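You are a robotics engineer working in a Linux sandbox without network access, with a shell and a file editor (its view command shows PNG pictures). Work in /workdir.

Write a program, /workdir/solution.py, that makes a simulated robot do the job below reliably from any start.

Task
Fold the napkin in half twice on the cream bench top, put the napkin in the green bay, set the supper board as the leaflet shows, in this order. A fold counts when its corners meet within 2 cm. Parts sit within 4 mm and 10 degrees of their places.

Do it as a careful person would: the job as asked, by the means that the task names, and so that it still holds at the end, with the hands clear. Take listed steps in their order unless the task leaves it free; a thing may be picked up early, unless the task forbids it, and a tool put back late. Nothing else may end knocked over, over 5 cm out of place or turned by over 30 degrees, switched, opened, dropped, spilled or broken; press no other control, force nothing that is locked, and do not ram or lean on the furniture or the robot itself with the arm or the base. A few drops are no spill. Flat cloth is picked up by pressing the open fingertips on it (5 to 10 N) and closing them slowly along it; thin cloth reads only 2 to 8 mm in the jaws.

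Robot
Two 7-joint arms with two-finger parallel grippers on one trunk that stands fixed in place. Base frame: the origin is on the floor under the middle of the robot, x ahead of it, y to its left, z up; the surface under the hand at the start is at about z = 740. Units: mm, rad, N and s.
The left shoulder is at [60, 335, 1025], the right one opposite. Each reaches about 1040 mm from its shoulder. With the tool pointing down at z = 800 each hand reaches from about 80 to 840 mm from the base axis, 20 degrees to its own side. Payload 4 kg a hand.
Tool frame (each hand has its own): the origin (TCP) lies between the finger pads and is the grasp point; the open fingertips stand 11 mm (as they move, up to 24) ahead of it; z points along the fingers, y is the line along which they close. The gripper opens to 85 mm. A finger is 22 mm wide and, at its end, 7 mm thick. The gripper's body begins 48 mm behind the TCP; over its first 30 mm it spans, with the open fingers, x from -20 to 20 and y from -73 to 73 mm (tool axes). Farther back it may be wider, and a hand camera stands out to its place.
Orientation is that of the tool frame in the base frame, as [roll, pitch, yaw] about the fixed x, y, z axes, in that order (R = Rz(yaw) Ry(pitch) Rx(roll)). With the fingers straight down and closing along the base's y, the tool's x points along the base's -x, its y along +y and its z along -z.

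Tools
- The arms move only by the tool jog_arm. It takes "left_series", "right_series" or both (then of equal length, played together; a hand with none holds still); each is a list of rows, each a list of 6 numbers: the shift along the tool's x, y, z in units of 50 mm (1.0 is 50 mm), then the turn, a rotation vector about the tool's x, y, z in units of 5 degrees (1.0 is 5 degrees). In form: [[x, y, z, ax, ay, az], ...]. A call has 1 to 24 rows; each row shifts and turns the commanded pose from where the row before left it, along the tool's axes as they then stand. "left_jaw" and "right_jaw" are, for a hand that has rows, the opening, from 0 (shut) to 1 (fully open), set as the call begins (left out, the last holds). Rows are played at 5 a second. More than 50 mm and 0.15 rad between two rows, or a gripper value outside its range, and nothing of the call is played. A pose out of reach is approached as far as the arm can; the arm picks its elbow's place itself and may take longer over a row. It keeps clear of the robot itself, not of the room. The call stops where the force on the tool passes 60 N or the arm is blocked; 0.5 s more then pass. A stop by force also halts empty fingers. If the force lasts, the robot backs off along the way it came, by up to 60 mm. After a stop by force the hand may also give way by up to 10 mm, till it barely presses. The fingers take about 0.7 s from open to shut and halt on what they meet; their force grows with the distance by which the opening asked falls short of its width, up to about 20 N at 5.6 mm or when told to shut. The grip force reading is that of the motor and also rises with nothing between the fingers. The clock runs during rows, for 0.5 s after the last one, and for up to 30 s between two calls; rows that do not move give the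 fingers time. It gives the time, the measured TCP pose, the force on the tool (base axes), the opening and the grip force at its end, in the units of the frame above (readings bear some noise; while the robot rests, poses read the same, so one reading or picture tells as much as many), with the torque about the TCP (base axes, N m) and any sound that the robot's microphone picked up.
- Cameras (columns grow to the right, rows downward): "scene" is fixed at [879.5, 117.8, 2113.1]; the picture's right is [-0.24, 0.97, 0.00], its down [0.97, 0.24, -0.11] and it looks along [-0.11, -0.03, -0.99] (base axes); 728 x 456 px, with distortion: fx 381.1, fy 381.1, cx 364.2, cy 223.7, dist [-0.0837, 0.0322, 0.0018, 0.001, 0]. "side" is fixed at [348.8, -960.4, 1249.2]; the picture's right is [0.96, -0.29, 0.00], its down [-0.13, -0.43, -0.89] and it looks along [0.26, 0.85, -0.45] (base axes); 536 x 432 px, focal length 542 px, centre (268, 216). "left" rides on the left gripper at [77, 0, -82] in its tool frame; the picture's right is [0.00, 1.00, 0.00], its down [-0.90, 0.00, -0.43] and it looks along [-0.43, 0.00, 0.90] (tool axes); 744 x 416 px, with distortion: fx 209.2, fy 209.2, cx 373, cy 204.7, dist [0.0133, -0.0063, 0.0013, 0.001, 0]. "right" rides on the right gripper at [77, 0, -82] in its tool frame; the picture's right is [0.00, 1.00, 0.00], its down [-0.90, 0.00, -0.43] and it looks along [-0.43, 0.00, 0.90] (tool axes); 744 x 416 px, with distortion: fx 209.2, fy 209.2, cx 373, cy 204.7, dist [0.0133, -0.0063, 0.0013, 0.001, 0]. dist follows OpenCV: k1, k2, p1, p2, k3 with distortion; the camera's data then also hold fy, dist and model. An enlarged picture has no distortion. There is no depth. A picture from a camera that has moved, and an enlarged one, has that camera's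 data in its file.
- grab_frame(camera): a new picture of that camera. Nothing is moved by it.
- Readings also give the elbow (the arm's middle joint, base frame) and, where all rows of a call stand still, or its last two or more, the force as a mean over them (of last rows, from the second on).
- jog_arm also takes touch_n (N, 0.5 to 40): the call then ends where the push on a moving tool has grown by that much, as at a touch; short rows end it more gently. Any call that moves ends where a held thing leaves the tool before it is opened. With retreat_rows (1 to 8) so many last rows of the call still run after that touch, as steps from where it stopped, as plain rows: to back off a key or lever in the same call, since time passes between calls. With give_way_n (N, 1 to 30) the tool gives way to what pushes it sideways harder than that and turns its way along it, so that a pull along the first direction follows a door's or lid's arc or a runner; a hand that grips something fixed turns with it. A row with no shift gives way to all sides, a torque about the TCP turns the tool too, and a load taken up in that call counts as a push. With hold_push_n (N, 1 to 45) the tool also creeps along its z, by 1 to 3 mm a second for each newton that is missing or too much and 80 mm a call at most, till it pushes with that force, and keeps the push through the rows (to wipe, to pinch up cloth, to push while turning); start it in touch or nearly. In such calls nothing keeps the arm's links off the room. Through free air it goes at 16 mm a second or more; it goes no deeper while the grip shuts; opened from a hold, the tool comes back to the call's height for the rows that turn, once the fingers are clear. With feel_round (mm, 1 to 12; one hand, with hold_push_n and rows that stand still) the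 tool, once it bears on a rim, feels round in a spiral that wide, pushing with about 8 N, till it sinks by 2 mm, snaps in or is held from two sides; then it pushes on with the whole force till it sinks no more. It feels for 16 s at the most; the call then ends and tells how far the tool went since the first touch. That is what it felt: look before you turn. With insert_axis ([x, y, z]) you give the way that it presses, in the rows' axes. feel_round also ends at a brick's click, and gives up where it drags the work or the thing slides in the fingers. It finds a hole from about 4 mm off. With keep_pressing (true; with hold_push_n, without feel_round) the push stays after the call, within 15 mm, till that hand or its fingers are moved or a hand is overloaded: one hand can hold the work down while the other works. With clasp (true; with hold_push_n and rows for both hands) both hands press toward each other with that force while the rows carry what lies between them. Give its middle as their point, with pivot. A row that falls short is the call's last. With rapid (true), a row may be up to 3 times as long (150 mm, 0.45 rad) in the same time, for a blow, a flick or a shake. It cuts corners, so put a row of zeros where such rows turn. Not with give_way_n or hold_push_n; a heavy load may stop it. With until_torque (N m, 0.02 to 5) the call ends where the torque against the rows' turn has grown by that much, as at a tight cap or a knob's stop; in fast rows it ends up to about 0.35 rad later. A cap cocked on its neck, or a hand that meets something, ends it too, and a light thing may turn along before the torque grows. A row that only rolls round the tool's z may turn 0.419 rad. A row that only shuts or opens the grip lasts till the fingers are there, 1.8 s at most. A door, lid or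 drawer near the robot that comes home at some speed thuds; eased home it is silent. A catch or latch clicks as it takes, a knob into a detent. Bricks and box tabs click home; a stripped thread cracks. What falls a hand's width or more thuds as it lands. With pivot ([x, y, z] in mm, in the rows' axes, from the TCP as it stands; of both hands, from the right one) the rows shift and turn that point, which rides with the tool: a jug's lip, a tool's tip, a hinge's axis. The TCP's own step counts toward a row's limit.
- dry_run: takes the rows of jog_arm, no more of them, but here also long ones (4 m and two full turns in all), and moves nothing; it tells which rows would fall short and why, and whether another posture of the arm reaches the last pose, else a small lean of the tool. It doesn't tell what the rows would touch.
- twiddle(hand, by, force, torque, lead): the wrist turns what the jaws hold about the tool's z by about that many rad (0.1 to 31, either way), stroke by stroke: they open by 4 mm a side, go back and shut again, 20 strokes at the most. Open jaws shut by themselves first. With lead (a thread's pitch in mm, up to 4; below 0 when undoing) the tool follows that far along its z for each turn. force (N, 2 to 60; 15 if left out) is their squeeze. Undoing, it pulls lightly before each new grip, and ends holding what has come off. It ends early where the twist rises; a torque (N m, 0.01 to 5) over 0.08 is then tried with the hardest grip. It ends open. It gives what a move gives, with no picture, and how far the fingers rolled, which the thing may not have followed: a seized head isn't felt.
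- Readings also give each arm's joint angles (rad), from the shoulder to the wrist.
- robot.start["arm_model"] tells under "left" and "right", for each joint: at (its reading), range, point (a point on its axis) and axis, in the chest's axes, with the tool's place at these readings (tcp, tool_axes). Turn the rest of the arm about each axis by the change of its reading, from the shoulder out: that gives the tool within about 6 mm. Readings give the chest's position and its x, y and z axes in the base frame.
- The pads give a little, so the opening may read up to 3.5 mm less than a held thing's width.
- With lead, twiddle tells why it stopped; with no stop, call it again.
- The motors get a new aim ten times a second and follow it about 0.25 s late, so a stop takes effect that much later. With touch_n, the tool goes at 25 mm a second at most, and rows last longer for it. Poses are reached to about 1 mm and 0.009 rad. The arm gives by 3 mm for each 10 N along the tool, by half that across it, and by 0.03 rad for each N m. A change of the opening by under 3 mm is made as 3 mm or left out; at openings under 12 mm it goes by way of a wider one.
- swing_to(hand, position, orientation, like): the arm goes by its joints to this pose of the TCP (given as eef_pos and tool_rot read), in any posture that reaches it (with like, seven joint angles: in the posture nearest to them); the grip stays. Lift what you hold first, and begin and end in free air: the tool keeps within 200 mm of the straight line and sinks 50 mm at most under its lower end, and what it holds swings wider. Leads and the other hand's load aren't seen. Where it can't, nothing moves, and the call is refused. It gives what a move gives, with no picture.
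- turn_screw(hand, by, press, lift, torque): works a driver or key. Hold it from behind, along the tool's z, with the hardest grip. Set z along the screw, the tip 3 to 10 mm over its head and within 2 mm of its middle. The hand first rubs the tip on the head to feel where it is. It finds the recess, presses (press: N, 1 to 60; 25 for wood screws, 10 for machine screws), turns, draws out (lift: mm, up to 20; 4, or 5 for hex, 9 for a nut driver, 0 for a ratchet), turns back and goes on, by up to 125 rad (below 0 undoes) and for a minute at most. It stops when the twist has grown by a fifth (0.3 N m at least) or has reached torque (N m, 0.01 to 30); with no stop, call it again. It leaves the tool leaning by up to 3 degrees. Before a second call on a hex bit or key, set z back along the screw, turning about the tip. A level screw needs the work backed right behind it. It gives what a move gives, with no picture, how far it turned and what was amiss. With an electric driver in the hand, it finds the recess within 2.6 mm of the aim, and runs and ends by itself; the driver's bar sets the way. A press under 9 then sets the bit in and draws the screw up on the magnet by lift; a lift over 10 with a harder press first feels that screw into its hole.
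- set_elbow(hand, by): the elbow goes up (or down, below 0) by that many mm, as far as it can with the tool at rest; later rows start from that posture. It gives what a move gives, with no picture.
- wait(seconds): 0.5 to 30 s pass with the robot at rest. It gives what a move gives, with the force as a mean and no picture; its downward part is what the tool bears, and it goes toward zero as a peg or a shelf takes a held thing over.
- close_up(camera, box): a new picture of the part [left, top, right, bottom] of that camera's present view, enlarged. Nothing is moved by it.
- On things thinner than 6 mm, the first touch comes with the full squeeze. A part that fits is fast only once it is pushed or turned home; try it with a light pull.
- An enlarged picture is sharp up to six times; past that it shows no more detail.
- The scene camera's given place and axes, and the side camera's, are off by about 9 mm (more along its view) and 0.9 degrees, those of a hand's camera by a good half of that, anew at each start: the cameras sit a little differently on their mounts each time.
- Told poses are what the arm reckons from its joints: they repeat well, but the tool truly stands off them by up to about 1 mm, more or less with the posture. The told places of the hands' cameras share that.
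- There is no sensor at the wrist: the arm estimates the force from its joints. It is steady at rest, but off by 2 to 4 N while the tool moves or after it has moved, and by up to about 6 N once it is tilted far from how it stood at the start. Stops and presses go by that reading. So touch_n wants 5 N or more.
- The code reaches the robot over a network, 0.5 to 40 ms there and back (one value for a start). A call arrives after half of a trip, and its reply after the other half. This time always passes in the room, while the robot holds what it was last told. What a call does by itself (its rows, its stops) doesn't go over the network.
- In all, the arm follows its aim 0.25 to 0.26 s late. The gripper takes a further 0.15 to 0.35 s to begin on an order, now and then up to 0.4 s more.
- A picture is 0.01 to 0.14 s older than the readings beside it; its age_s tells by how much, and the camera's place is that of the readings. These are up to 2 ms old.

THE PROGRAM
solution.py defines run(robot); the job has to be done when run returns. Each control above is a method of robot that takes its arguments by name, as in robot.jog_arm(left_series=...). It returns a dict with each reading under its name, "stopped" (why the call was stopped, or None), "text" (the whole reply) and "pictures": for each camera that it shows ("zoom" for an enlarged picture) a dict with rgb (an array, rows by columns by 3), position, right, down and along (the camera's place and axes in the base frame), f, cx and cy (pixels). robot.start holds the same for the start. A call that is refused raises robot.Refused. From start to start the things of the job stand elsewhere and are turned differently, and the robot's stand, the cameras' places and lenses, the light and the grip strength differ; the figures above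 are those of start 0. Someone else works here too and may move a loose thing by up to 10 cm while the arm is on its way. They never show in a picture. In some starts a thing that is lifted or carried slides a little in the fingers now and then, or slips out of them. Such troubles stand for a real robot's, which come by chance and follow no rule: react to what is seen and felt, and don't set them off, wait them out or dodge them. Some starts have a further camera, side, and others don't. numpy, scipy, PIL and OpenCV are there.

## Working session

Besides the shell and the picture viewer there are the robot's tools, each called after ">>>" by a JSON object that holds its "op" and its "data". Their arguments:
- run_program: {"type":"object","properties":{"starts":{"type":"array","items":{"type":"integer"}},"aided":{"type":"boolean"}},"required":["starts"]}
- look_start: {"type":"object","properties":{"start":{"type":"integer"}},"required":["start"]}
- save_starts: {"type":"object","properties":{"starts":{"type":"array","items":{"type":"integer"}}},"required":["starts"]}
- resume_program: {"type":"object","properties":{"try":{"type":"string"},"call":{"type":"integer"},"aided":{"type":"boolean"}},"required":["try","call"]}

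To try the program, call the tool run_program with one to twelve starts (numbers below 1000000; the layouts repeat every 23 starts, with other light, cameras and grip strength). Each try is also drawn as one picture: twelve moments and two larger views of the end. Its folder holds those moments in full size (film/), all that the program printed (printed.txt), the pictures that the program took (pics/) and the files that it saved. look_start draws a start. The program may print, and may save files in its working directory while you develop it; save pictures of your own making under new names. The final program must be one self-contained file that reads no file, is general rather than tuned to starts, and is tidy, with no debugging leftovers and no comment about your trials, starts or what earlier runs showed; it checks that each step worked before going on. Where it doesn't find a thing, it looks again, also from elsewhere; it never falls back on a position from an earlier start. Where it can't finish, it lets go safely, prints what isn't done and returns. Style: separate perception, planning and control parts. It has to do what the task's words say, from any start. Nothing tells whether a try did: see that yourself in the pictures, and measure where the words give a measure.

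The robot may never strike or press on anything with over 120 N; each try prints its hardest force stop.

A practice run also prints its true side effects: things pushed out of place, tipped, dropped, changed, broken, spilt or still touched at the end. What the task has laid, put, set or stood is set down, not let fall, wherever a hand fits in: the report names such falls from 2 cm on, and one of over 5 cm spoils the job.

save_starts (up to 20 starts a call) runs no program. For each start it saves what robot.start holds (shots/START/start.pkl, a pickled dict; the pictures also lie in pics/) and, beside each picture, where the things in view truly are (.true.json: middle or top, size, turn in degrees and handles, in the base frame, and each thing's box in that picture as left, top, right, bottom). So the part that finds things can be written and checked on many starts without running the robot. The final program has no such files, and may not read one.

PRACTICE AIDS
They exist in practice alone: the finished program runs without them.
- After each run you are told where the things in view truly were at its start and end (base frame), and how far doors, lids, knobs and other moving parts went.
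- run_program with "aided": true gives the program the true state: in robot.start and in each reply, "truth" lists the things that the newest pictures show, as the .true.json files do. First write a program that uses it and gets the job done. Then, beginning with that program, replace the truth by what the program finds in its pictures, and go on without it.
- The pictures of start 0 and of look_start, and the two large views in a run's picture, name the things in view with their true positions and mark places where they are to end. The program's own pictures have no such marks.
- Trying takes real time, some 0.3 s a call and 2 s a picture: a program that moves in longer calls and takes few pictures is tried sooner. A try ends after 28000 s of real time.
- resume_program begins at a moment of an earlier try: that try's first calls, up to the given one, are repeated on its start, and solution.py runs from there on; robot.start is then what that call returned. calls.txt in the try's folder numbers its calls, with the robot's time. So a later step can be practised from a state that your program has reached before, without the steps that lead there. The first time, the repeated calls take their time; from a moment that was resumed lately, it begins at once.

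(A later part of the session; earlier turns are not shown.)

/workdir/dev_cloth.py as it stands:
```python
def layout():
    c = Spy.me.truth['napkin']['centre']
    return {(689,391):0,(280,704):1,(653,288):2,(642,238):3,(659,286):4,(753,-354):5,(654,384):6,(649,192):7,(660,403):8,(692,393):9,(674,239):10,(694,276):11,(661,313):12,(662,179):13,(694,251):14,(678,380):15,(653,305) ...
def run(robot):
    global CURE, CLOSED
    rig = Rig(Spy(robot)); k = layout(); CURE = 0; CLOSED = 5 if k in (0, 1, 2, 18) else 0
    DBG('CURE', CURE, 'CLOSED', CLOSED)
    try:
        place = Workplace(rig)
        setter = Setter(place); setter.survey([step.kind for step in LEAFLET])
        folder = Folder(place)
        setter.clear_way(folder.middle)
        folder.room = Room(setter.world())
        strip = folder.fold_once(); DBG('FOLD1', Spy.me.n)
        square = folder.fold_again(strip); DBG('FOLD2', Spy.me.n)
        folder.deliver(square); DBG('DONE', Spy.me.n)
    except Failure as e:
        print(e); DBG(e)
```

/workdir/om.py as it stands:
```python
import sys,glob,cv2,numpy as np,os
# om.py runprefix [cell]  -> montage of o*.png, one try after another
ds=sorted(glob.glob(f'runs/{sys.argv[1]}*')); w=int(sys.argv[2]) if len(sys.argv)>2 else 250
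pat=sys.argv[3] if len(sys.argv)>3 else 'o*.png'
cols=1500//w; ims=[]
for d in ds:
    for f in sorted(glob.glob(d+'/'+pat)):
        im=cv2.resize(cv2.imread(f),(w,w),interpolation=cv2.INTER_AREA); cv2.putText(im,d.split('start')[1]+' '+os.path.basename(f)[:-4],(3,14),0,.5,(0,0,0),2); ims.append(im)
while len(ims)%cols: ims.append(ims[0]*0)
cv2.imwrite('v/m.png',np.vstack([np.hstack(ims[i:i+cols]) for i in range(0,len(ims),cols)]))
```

>>> {"op": "run_program", "data": {"starts": [0,1,2,3,5,7,18,20], "aided": true}}

```text
start 0: the program ran to its end; ended at 415 s after 227 calls; force stops 0; side effects: none; picture: runs/051_start0/film.png
truly, at the start (base frame, mm): napkin middle [689.0, 391.0, 754.0], its own corners [[719.0, 417.0, 740.0], [767.0, 352.0, 741.0], [667.0, 270.0, 744.0], [620.0, 516.0, 741.0]], 35% lying open; cream bench top top [840.0, 130.0, 740.0], turned -90.0 degrees; green bay top [730.0, 60.0, 752.0], turned -90.0 degrees; milk bottle middle [681.0, -400.0, 786.0], turned -165.0 degrees; candle holder middle [556.0, 103.0, 757.0], turned 154.0 degrees; clementine middle [570.0, 15.0, 760.0], turned -110.0 degrees; mince pie middle [563.0, -109.0, 751.0], turned -1.0 degrees; mince pie middle [565.0, -211.0, 751.0], turned -168.0 degrees; candle middle [641.0, -319.0, 766.0], turned 61.0 degrees; candle ring middle [579.0, 197.0, 744.0], turned -71.0 degrees; carrot middle [768.0, -303.0, 749.0], turned 20.0 degrees; candle rest middle [555.0, -290.0, 748.0], turned -90.0 degrees; supper board middle [730.0, -40.0, 753.0], turned -90.0 degrees
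truly, at the end (base frame, mm): napkin middle [721.0, 55.0, 757.0], its own corners [[823.0, 119.0, 753.0], [751.0, 157.0, 752.0], [770.0, 136.0, 755.0], [784.0, 131.0, 761.0]], 29% lying open; cream bench top top [840.0, 130.0, 740.0], turned -90.0 degrees; green bay top [730.0, 60.0, 752.0], turned -90.0 degrees; milk bottle middle [681.0, -400.0, 786.0], turned -165.0 degrees; candle holder middle [556.0, 103.0, 757.0], turned 154.0 degrees; clementine middle [570.0, 15.0, 760.0], turned -110.0 degrees; mince pie middle [563.0, -109.0, 751.0], turned -1.0 degrees; mince pie middle [565.0, -211.0, 751.0], turned -168.0 degrees; candle middle [641.0, -319.0, 766.0], turned 61.0 degrees; candle ring middle [579.0, 197.0, 744.0], turned -71.0 degrees; carrot middle [768.0, -303.0, 749.0], turned 20.0 degrees; supper board middle [730.0, -40.0, 753.0], turned -90.0 degrees; leaflet middle [1025.0, -108.0, 873.0], turned -98.0 degrees

start 1: the program ran to its end; ended at 902 s after 463 calls; force stops 0; side effects: none; picture: runs/051_start1/film.png
truly, at the start (base frame, mm): napkin middle [280.0, 704.0, 754.0], its own corners [[283.0, 758.0, 741.0], [367.0, 730.0, 750.0], [384.0, 621.0, 742.0], [143.0, 700.0, 741.0]], 36% lying open; cream bench top top [573.0, 615.0, 740.0], turned -45.0 degrees; green bay top [545.0, 488.0, 752.0], turned -45.0 degrees; milk bottle middle [797.0, 117.0, 786.0], turned 117.0 degrees; candle holder middle [438.0, 373.0, 757.0], turned 46.0 degrees; clementine middle [485.0, 300.0, 760.0], turned -23.0 degrees; mince pie middle [543.0, 239.0, 751.0], turned -53.0 degrees; mince pie middle [587.0, 159.0, 751.0], turned 54.0 degrees; candle middle [658.0, 185.0, 766.0], turned 51.0 degrees; candle ring middle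 [358.0, 395.0, 744.0], turned 169.0 degrees; carrot middle [764.0, 202.0, 749.0], turned 40.0 degrees; supper board middle [615.0, 417.0, 753.0], turned -45.0 degrees; candle rest middle [668.0, 117.0, 748.0], turned -45.0 degrees
truly, at the end (base frame, mm): napkin middle [252.0, 800.0, 745.0], its own corners [[233.0, 982.0, 741.0], [379.0, 763.0, 741.0], [227.0, 593.0, 757.0], [68.0, 827.0, 744.0]], 70% lying open; cream bench top top [573.0, 615.0, 740.0], turned -45.0 degrees; green bay top [545.0, 488.0, 752.0], turned -45.0 degrees; milk bottle middle [797.0, 117.0, 786.0], turned 117.0 degrees; candle holder middle [438.0, 373.0, 757.0], turned 46.0 degrees; clementine middle [485.0, 300.0, 760.0], turned -23.0 degrees; mince pie middle [543.0, 239.0, 751.0], turned -53.0 degrees; mince pie middle [587.0, 159.0, 751.0], turned 54.0 degrees; candle middle [658.0, 185.0, 766.0], turned 51.0 degrees; candle ring middle [358.0, 395.0, 744.0], turned 169.0 degrees; carrot middle [764.0, 202.0, 749.0], turned 40.0 degrees
the napkin could not be spread out

start 2: the program ran to its end; ended at 962 s after 525 calls; force stops 0; side effects: none; picture: runs/051_start2/film.png
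truly, at the start (base frame, mm): napkin middle [653.0, 288.0, 755.0], its own corners [[676.0, 315.0, 741.0], [737.0, 261.0, 741.0], [672.0, 187.0, 741.0], [540.0, 365.0, 741.0]], 32% lying open; cream bench top top [840.0, 30.0, 740.0], turned -90.0 degrees; green bay top [730.0, -40.0, 752.0], turned -90.0 degrees; milk bottle middle [766.0, -468.0, 786.0], turned -176.0 degrees; candle holder middle [545.0, -58.0, 757.0], turned -55.0 degrees; clementine middle [576.0, 104.0, 760.0], turned 109.0 degrees; mince pie middle [565.0, -148.0, 751.0], turned -52.0 degrees; mince pie middle [569.0, -241.0, 751.0], turned -81.0 degrees; candle middle [594.0, -491.0, 766.0], turned 140.0 degrees; candle ring middle [688.0, 112.0, 744.0], turned -69.0 degrees; carrot middle [694.0, -386.0, 749.0], turned -1.0 degrees; candle rest middle [555.0, -390.0, 748.0], turned -90.0 degrees; supper board middle [730.0, -140.0, 753.0], turned -90.0 degrees
truly, at the end (base frame, mm): napkin middle [729.0, -42.0, 759.0], its own corners [[823.0, 18.0, 753.0], [788.0, 32.0, 752.0], [805.0, 34.0, 754.0], [805.0, 29.0, 755.0]], 24% lying open; cream bench top top [840.0, 30.0, 740.0], turned -90.0 degrees; green bay top [730.0, -40.0, 752.0], turned -90.0 degrees; milk bottle middle [766.0, -468.0, 786.0], turned -176.0 degrees; candle holder middle [545.0, -58.0, 757.0], turned -55.0 degrees; clementine middle [576.0, 104.0, 760.0], turned 109.0 degrees; mince pie middle [565.0, -148.0, 751.0], turned -52.0 degrees; mince pie middle [569.0, -241.0, 751.0], turned -81.0 degrees; candle middle [594.0, -491.0, 766.0], turned 140.0 degrees; candle ring middle [681.0, -507.0, 744.0], turned -90.0 degrees; carrot middle [694.0, -386.0, 749.0], turned -1.0 degrees; supper board middle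 [730.0, -140.0, 753.0], turned -90.0 degrees; leaflet middle [1009.0, -105.0, 873.0], turned -102.0 degrees

start 3: the program ran to its end; ended at 725 s after 373 calls; force stops 0; side effects: none; picture: runs/051_start3/film.png
truly, at the start (base frame, mm): napkin middle [642.0, 238.0, 754.0], its own corners [[662.0, 276.0, 741.0], [729.0, 235.0, 741.0], [664.0, 151.0, 741.0], [513.0, 302.0, 741.0]], 36% lying open; cream bench top top [840.0, -20.0, 740.0], turned -90.0 degrees; green bay top [730.0, -90.0, 752.0], turned -90.0 degrees; milk bottle middle [767.0, -539.0, 786.0], turned 11.0 degrees; candle holder middle [565.0, 82.0, 757.0], turned 68.0 degrees; clementine middle [542.0, -185.0, 760.0], turned -102.0 degrees; mince pie middle [561.0, -258.0, 751.0], turned -92.0 degrees; mince pie middle [555.0, -371.0, 751.0], turned -87.0 degrees; candle middle [657.0, -518.0, 766.0], turned 120.0 degrees; candle ring middle [580.0, -13.0, 744.0], turned -16.0 degrees; carrot middle [715.0, -464.0, 749.0], turned 7.0 degrees; candle rest middle [555.0, -440.0, 748.0], turned -90.0 degrees; supper board middle [730.0, -190.0, 753.0], turned -90.0 degrees
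truly, at the end (base frame, mm): napkin middle [702.0, 261.0, 742.0], its own corners [[568.0, 100.0, 747.0], [538.0, 402.0, 743.0], [838.0, 426.0, 747.0], [843.0, 116.0, 741.0]], 92% lying open; cream bench top top [840.0, -20.0, 740.0], turned -90.0 degrees; green bay top [730.0, -90.0, 752.0], turned -90.0 degrees; milk bottle middle [767.0, -539.0, 786.0], turned 11.0 degrees; candle holder middle [565.0, 82.0, 757.0], turned 68.0 degrees; clementine middle [542.0, -185.0, 760.0], turned -102.0 degrees; mince pie middle [561.0, -258.0, 751.0], turned -92.0 degrees; mince pie middle [555.0, -371.0, 751.0], turned -87.0 degrees; candle middle [657.0, -518.0, 766.0], turned 120.0 degrees; candle ring middle [580.0, -13.0, 744.0], turned -16.0 degrees; carrot middle [715.0, -464.0, 749.0], turned 7.0 degrees; leaflet middle [1029.0, -94.0, 873.0], turned -89.0 degrees; supper board middle [730.0, -190.0, 753.0], turned -90.0 degrees; candle rest middle [555.0, -440.0, 748.0], turned -90.0 degrees
the napkin could not be spread out

start 5: the program ran to its end; ended at 390 s after 224 calls; force stops 0; side effects: none; picture: runs/051_start5/film.png
truly, at the start (base frame, mm): napkin middle [753.0, -354.0, 755.0], its own corners [[804.0, -353.0, 741.0], [780.0, -435.0, 741.0], [687.0, -448.0, 741.0], [738.0, -213.0, 742.0]], 36% lying open; cream bench top top [651.0, -608.0, 740.0], turned -135.0 degrees; green bay top [523.0, -580.0, 752.0], turned -135.0 degrees; milk bottle middle [167.0, -833.0, 786.0], turned 16.0 degrees; candle holder middle [401.0, -449.0, 757.0], turned -133.0 degrees; clementine middle [351.0, -497.0, 760.0], turned -149.0 degrees; mince pie middle [269.0, -593.0, 751.0], turned -19.0 degrees; mince pie middle [109.0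, -776.0, 751.0], turned 119.0 degrees; candle middle [243.0, -671.0, 766.0], turned 54.0 degrees; candle ring middle [484.0, -370.0, 744.0], turned 135.0 degrees; carrot middle [304.0, -891.0, 749.0], turned -49.0 degrees; candle rest middle [152.0, -704.0, 748.0], turned -135.0 degrees
truly, at the end (base frame, mm): napkin middle [516.0, -577.0, 759.0], its own corners [[638.0, -593.0, 759.0], [602.0, -580.0, 752.0], [606.0, -575.0, 753.0], [626.0, -574.0, 753.0]], 27% lying open; cream bench top top [651.0, -608.0, 740.0], turned -135.0 degrees; green bay top [517.0, -585.0, 752.0], turned -135.0 degrees; milk bottle middle [167.0, -833.0, 786.0], turned 16.0 degrees; candle holder middle [401.0, -449.0, 757.0], turned -133.0 degrees; clementine middle [351.0, -497.0, 760.0], turned -149.0 degrees; mince pie middle [269.0, -593.0, 751.0], turned -19.0 degrees; mince pie middle [109.0, -776.0, 751.0], turned 119.0 degrees; candle middle [243.0, -671.0, 766.0], turned 54.0 degrees; candle ring middle [484.0, -370.0, 744.0], turned 135.0 degrees; carrot middle [304.0, -891.0, 749.0], turned -49.0 degrees; supper board middle [446.0, -656.0, 753.0], turned -135.0 degrees; leaflet middle [584.0, -907.0, 873.0], turned -142.0 degrees; candle rest middle [152.0, -704.0, 748.0], turned -135.0 degrees

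start 7: the program ran to its end; ended at 277 s after 142 calls; force stops 0; side effects: none; picture: runs/051_start7/film.png
truly, at the start (base frame, mm): napkin middle [649.0, 192.0, 755.0], its own corners [[659.0, 237.0, 741.0], [735.0, 202.0, 746.0], [721.0, 75.0, 745.0], [511.0, 228.0, 741.0]], 37% lying open; cream bench top top [840.0, -70.0, 740.0], turned -90.0 degrees; green bay top [730.0, -140.0, 752.0], turned -90.0 degrees; milk bottle middle [568.0, -401.0, 786.0], turned -45.0 degrees; candle holder middle [524.0, -99.0, 757.0], turned -80.0 degrees; clementine middle [558.0, -193.0, 760.0], turned 37.0 degrees; mince pie middle [568.0, -293.0, 751.0], turned -105.0 degrees; mince pie middle [590.0, -588.0, 751.0], turned 111.0 degrees; candle middle [855.0, -500.0, 766.0], turned 33.0 degrees; candle ring middle [570.0, -35.0, 744.0], turned -85.0 degrees; carrot middle [712.0, -516.0, 749.0], turned -10.0 degrees; candle rest middle [555.0, -490.0, 748.0], turned -90.0 degrees; supper board middle [730.0, -240.0, 753.0], turned -90.0 degrees
truly, at the end (base frame, mm): napkin middle [655.0, 171.0, 743.0], its own corners [[784.0, 53.0, 741.0], [756.0, 59.0, 740.0], [666.0, 344.0, 741.0], [669.0, 343.0, 743.0]], 50% lying open; cream bench top top [840.0, -70.0, 740.0], turned -90.0 degrees; green bay top [730.0, -140.0, 752.0], turned -90.0 degrees; milk bottle middle [568.0, -401.0, 786.0], turned -45.0 degrees; candle holder middle [524.0, -99.0, 757.0], turned -80.0 degrees; clementine middle [558.0, -193.0, 760.0], turned 37.0 degrees; mince pie middle [568.0, -293.0, 751.0], turned -105.0 degrees; mince pie middle [590.0, -588.0, 751.0], turned 111.0 degrees; candle middle [855.0, -500.0, 766.0], turned 33.0 degrees; candle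 ring middle [570.0, -35.0, 744.0], turned -85.0 degrees; carrot middle [712.0, -516.0, 749.0], turned -10.0 degrees; supper board middle [730.0, -240.0, 753.0], turned -90.0 degrees
the napkin is out of reach

start 18: the program ran to its end; ended at 397 s after 213 calls; force stops 0; side effects: none; picture: runs/051_start18/film.png
truly, at the start (base frame, mm): napkin middle [682.0, 228.0, 756.0], its own corners [[714.0, 276.0, 741.0], [754.0, 191.0, 743.0], [693.0, 154.0, 741.0], [586.0, 336.0, 741.0]], 33% lying open; cream bench top top [840.0, -70.0, 740.0], turned -90.0 degrees; green bay top [730.0, -140.0, 752.0], turned -90.0 degrees; milk bottle middle [878.0, -549.0, 786.0], turned 5.0 degrees; candle holder middle [545.0, -153.0, 757.0], turned 11.0 degrees; clementine middle [553.0, -233.0, 760.0], turned -90.0 degrees; mince pie middle [537.0, -352.0, 751.0], turned -63.0 degrees; mince pie middle [782.0, -513.0, 751.0], turned 120.0 degrees; candle middle [610.0, -549.0, 766.0], turned -123.0 degrees; candle ring middle [545.0, 40.0, 744.0], turned 165.0 degrees; carrot middle [656.0, -494.0, 749.0], turned 1.0 degrees; candle rest middle [555.0, -490.0, 748.0], turned -90.0 degrees; supper board middle [730.0, -240.0, 753.0], turned -90.0 degrees
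truly, at the end (base frame, mm): napkin middle [715.0, -153.0, 763.0], its own corners [[725.0, -104.0, 754.0], [635.0, -155.0, 778.0], [798.0, -55.0, 754.0], [821.0, -66.0, 756.0]], 25% lying open; cream bench top top [840.0, -70.0, 740.0], turned -90.0 degrees; green bay top [730.0, -140.0, 752.0], turned -90.0 degrees; milk bottle middle [878.0, -549.0, 786.0], turned 5.0 degrees; candle holder middle [545.0, -153.0, 757.0], turned 11.0 degrees; clementine middle [553.0, -233.0, 760.0], turned -90.0 degrees; mince pie middle [537.0, -352.0, 751.0], turned -63.0 degrees; mince pie middle [782.0, -513.0, 751.0], turned 120.0 degrees; candle middle [610.0, -549.0, 766.0], turned -123.0 degrees; candle ring middle [545.0, 40.0, 744.0], turned 165.0 degrees; carrot middle [656.0, -494.0, 749.0], turned 1.0 degrees; supper board middle [730.0, -240.0, 753.0], turned -90.0 degrees; leaflet middle [997.0, -289.0, 873.0], turned -86.0 degrees; candle rest middle [555.0, -490.0, 748.0], turned -90.0 degrees

start 20: the program ran to its end; ended at 792 s after 409 calls; force stops 0; side effects: none; picture: runs/051_start20/film.png
truly, at the start (base frame, mm): napkin middle [271.0, 755.0, 755.0], its own corners [[268.0, 787.0, 741.0], [343.0, 790.0, 741.0], [352.0, 726.0, 741.0], [134.0, 715.0, 741.0]], 34% lying open; cream bench top top [538.0, 650.0, 740.0], turned -45.0 degrees; green bay top [509.0, 523.0, 752.0], turned -45.0 degrees; milk bottle middle [853.0, 280.0, 786.0], turned -74.0 degrees; candle holder middle [394.0, 418.0, 757.0], turned -51.0 degrees; clementine middle [457.0, 303.0, 760.0], turned -57.0 degrees; mince pie middle [801.0, 138.0, 751.0], turned -145.0 degrees; mince pie middle [539.0, 239.0, 751.0], turned -28.0 degrees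; candle middle [716.0, 117.0, 766.0], turned 134.0 degrees; candle ring middle [382.0, 347.0, 744.0], turned -43.0 degrees; carrot middle [766.0, 202.0, 749.0], turned 48.0 degrees; supper board middle [580.0, 452.0, 753.0], turned -45.0 degrees; candle rest middle [633.0, 152.0, 748.0], turned -45.0 degrees
truly, at the end (base frame, mm): napkin middle [280.0, 959.0, 747.0], its own corners [[290.0, 786.0, 741.0], [106.0, 923.0, 741.0], [264.0, 1178.0, 754.0], [418.0, 957.0, 748.0]], 61% lying open; cream bench top top [538.0, 650.0, 740.0], turned -45.0 degrees; green bay top [520.0, 522.0, 752.0], turned -47.0 degrees; milk bottle middle [853.0, 280.0, 786.0], turned -74.0 degrees; candle holder middle [394.0, 418.0, 757.0], turned -51.0 degrees; clementine middle [457.0, 303.0, 760.0], turned -57.0 degrees; mince pie middle [801.0, 138.0, 751.0], turned -145.0 degrees; mince pie middle [539.0, 239.0, 751.0], turned -28.0 degrees; candle middle [716.0, 117.0, 766.0], turned 134.0 degrees; candle ring middle [382.0, 347.0, 744.0], turned -43.0 degrees; carrot middle [766.0, 202.0, 749.0], turned 48.0 degrees; cube middle [-124.0, 1317.0, 758.0], turned -44.0 degrees
the napkin could not be spread out
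```

```bash
cd /workdir; cat > lg.py <<'E'
import sys,re,glob
# lg.py run [starts] : compact spread history
for d in sorted(glob.glob(f'runs/{sys.argv[1]}_start*')):
    s=d.split('start')[1]
    if len(sys.argv)>2 and s not in sys.argv[2:]: continue
    out=[]; L=open(d+'/log.txt').read().split('\n')
    for l in L:
        if l.startswith('SPREAD'): out.append(l); break
        if re.match(r'o\d\d ',l): w=l.split(); out.append(f'| {w[0][1:]}:{w[3][1:]}')
        elif l.startswith('  corners'): out.append(l.split()[1]+str(max(int(float(x)) for x in l.split('[')[2].strip(' ]').split())))
        elif l.startswith('  draw '): out.append('HANG' if l.count('[[')==2 else 'pull')
        elif l.startswith('  slide'): out.append('sl')
        elif l.startswith('  berth') and 'shift 0 turn 0' not in l: out.append('b')
        elif l.startswith('  pinch') and l.split()[2]=='0.0': out.append('MISS')
        elif 'STOP' in l or 'short' in l: out.append('!'+l.strip()[:12])
    print(s,' '.join(out))
E
python3 lg.py 051; python3 om.py '051_start[07]' 187
```

```text
0 | 00:.34 ---T138 pull | 01:.58 T-TT180 pull MISS | 02:.56 T-TT223 HANG | 03:.88 -TTT34 sl | 04:.93 TTT-13 sl | 05:.94 TTT-9 SPREAD 120
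1 | 00:.35 -T-T146 pull MISS | 01:.58 T-TT187 pull | 02:.68 --TT154 pull | 03:.45 ---T159 pull | 04:.69 T-TT160 pull | 05:.71 TT-T160 HANG | 06:.72 --TT69 pull | 07:.80 TT-T66 HANG | 08:.66 TTTT60 HANG | 09:.66 TT-T84 HANG | 10:.60 TT-T97 HANG | 11:.56 T--T101 pull | 12:.69 T---124 pull | 13:.79 -T-T47 b sl | 14:.84 -T-T33 b sl | 15:.84 -T-T32 b sl | 16:.86 -T-T39 b | 17:.70 -TTT83 pull | 18:.39 -T--162 pull | 19:.51 -TTT181 pull | 20:.54 --T-193 pull | 21:.56 T--T186 pull | 22:.52 T--T186 HANG | 23:.69 T---47 pull
18 | 00:.33 ---T156 pull MISS | 01:.58 T-TT190 HANG | 02:.92 -TT-32 sl | 03:.95 -TTT22 SPREAD 105
2 | 00:.31 ---T157 pull | 01:.59 T-T-203 pull MISS | 02:.59 T-TT206 HANG | 03:.70 T-TT65 pull | 04:.67 T-TT122 pull | 05:.68 T-TT77 pull | 06:.67 T-T-101 pull | 07:.62 -TTT141 pull | 08:.64 T-TT160 HANG | 09:.79 T-TT61 HANG | 10:.75 T-TT60 pull | 11:.74 TTTT98 pull | 12:.74 TTTT76 pull | 13:.74 TTT-78 pull | 14:.73 TTT-82 pull | 15:.59 TT-T141 HANG | 16:.82 TTTT28 sl | 17:.87 TTT-24 sl | 18:.88 -TT-35 b | 19:.86 T-T-28 sl | 20:.89 TTT-21 sl | 21:.90 TTT-20 sl | 22:.94 TTTT7 SPREAD 419
20 | 00:.33 T---160 pull !STOP 49 row  | 01:.32 | 02:.39 ---T142 pull | 03:.60 T-TT196 pull | 04:.82 TT-T90 HANG | 05:.63 TTT-79 HANG | 06:.60 TT-T87 pull | 07:.81 TTTT33 b sl | 08:.83 TTTT27 b sl | 09:.83 TTT-28 b sl | 10:.85 TTT-40 b | 11:.68 TTT-132 HANG | 12:.59 TTT-89 pull | 13:.63 T-TT66 pull | 14:.68 --TT114 pull | 15:.51 --T-187 pull | 16:.56 T-T-185 pull | 17:.68 TT-T52 pull | 18:.81 TT-T45 b sl | 19:.83 TTTT30 b sl | 20:.85 TT-T32 b sl | 21:.83 TT-T29 b | 22:.72 TTT-56 HANG | 23:.55 TTTT79 pull | 24:.47 -T-T172 pull
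3 | 00:.36 ---T144 pull | 01:.57 T-TT204 HANG | 02:.81 TTTT29 sl | 03:.81 TTT-34 sl | 04:.86 TT-T34 sl | 05:.84 TTTT29 sl | 06:.86 TTTT24 sl | 07:.89 TTTT19 sl | 08:.88 TTTT19 sl | 09:.89 TTTT19 sl | 10:.88 TTTT20 HANG MISS MISS !STOP 186 row MISS | 11:.79 T-TT56 HANG | 12:.86 TTT-28 sl | 13:.88 TTTT19 sl | 14:.88 TT-T21 sl | 15:.88 TTT-29 sl | 16:.89 TTTT37 HANG | 17:.81 -TTT33 sl | 18:.88 TTTT23 sl | 19:.88 TTT-19 sl | 20:.88 TTT-28 sl | 21:.88 TTT-33 HANG | 22:.88 --TT40 sl | 23:.92 --TT18 sl
5 | 00:.35 --T-149 pull MISS | 01:.67 T-T-152 pull | 02:.86 --TT79 HANG | 03:.86 TTTT25 sl | 04:.91 -TTT15 sl | 05:.91 -TTT14 SPREAD 118
7 | 00:.36 -T-T156 pull | 01:.63 T-TT192 HANG | 02:.78 T-TT49 sl | 03:.93 T-TT29 sl | 04:.96 TTTT6 SPREAD 98
```

View /workdir/v/m.png

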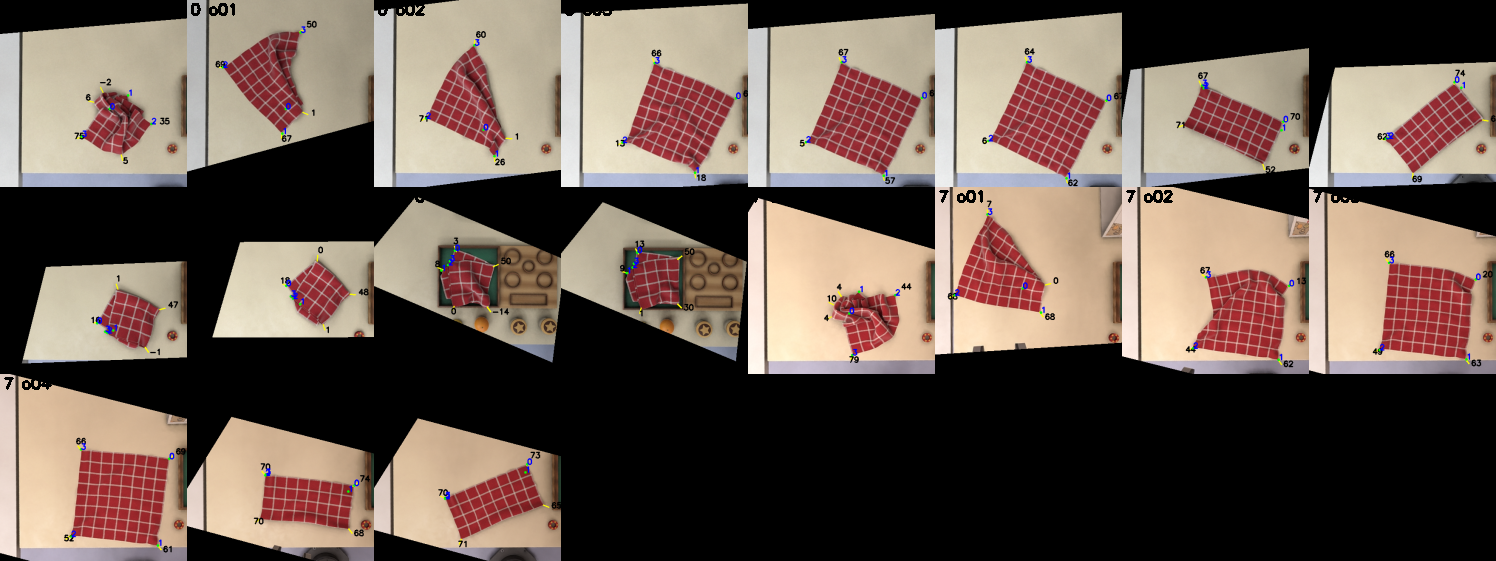

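```bash
cd /workdir && wc -l src/*.py devlib.py dev_cloth.py
```

```text
   116 src/1_geometry.py
   122 src/2_things.py
   425 src/3_perception.py
   155 src/4_perception_cloth.py
   190 src/5_planning.py
   347 src/6_planning_cloth.py
   199 src/7_control.py
   327 src/8_job_board.py
   210 src/9_job_cloth.py
    57 devlib.py
    18 dev_cloth.py
  2166 total
```

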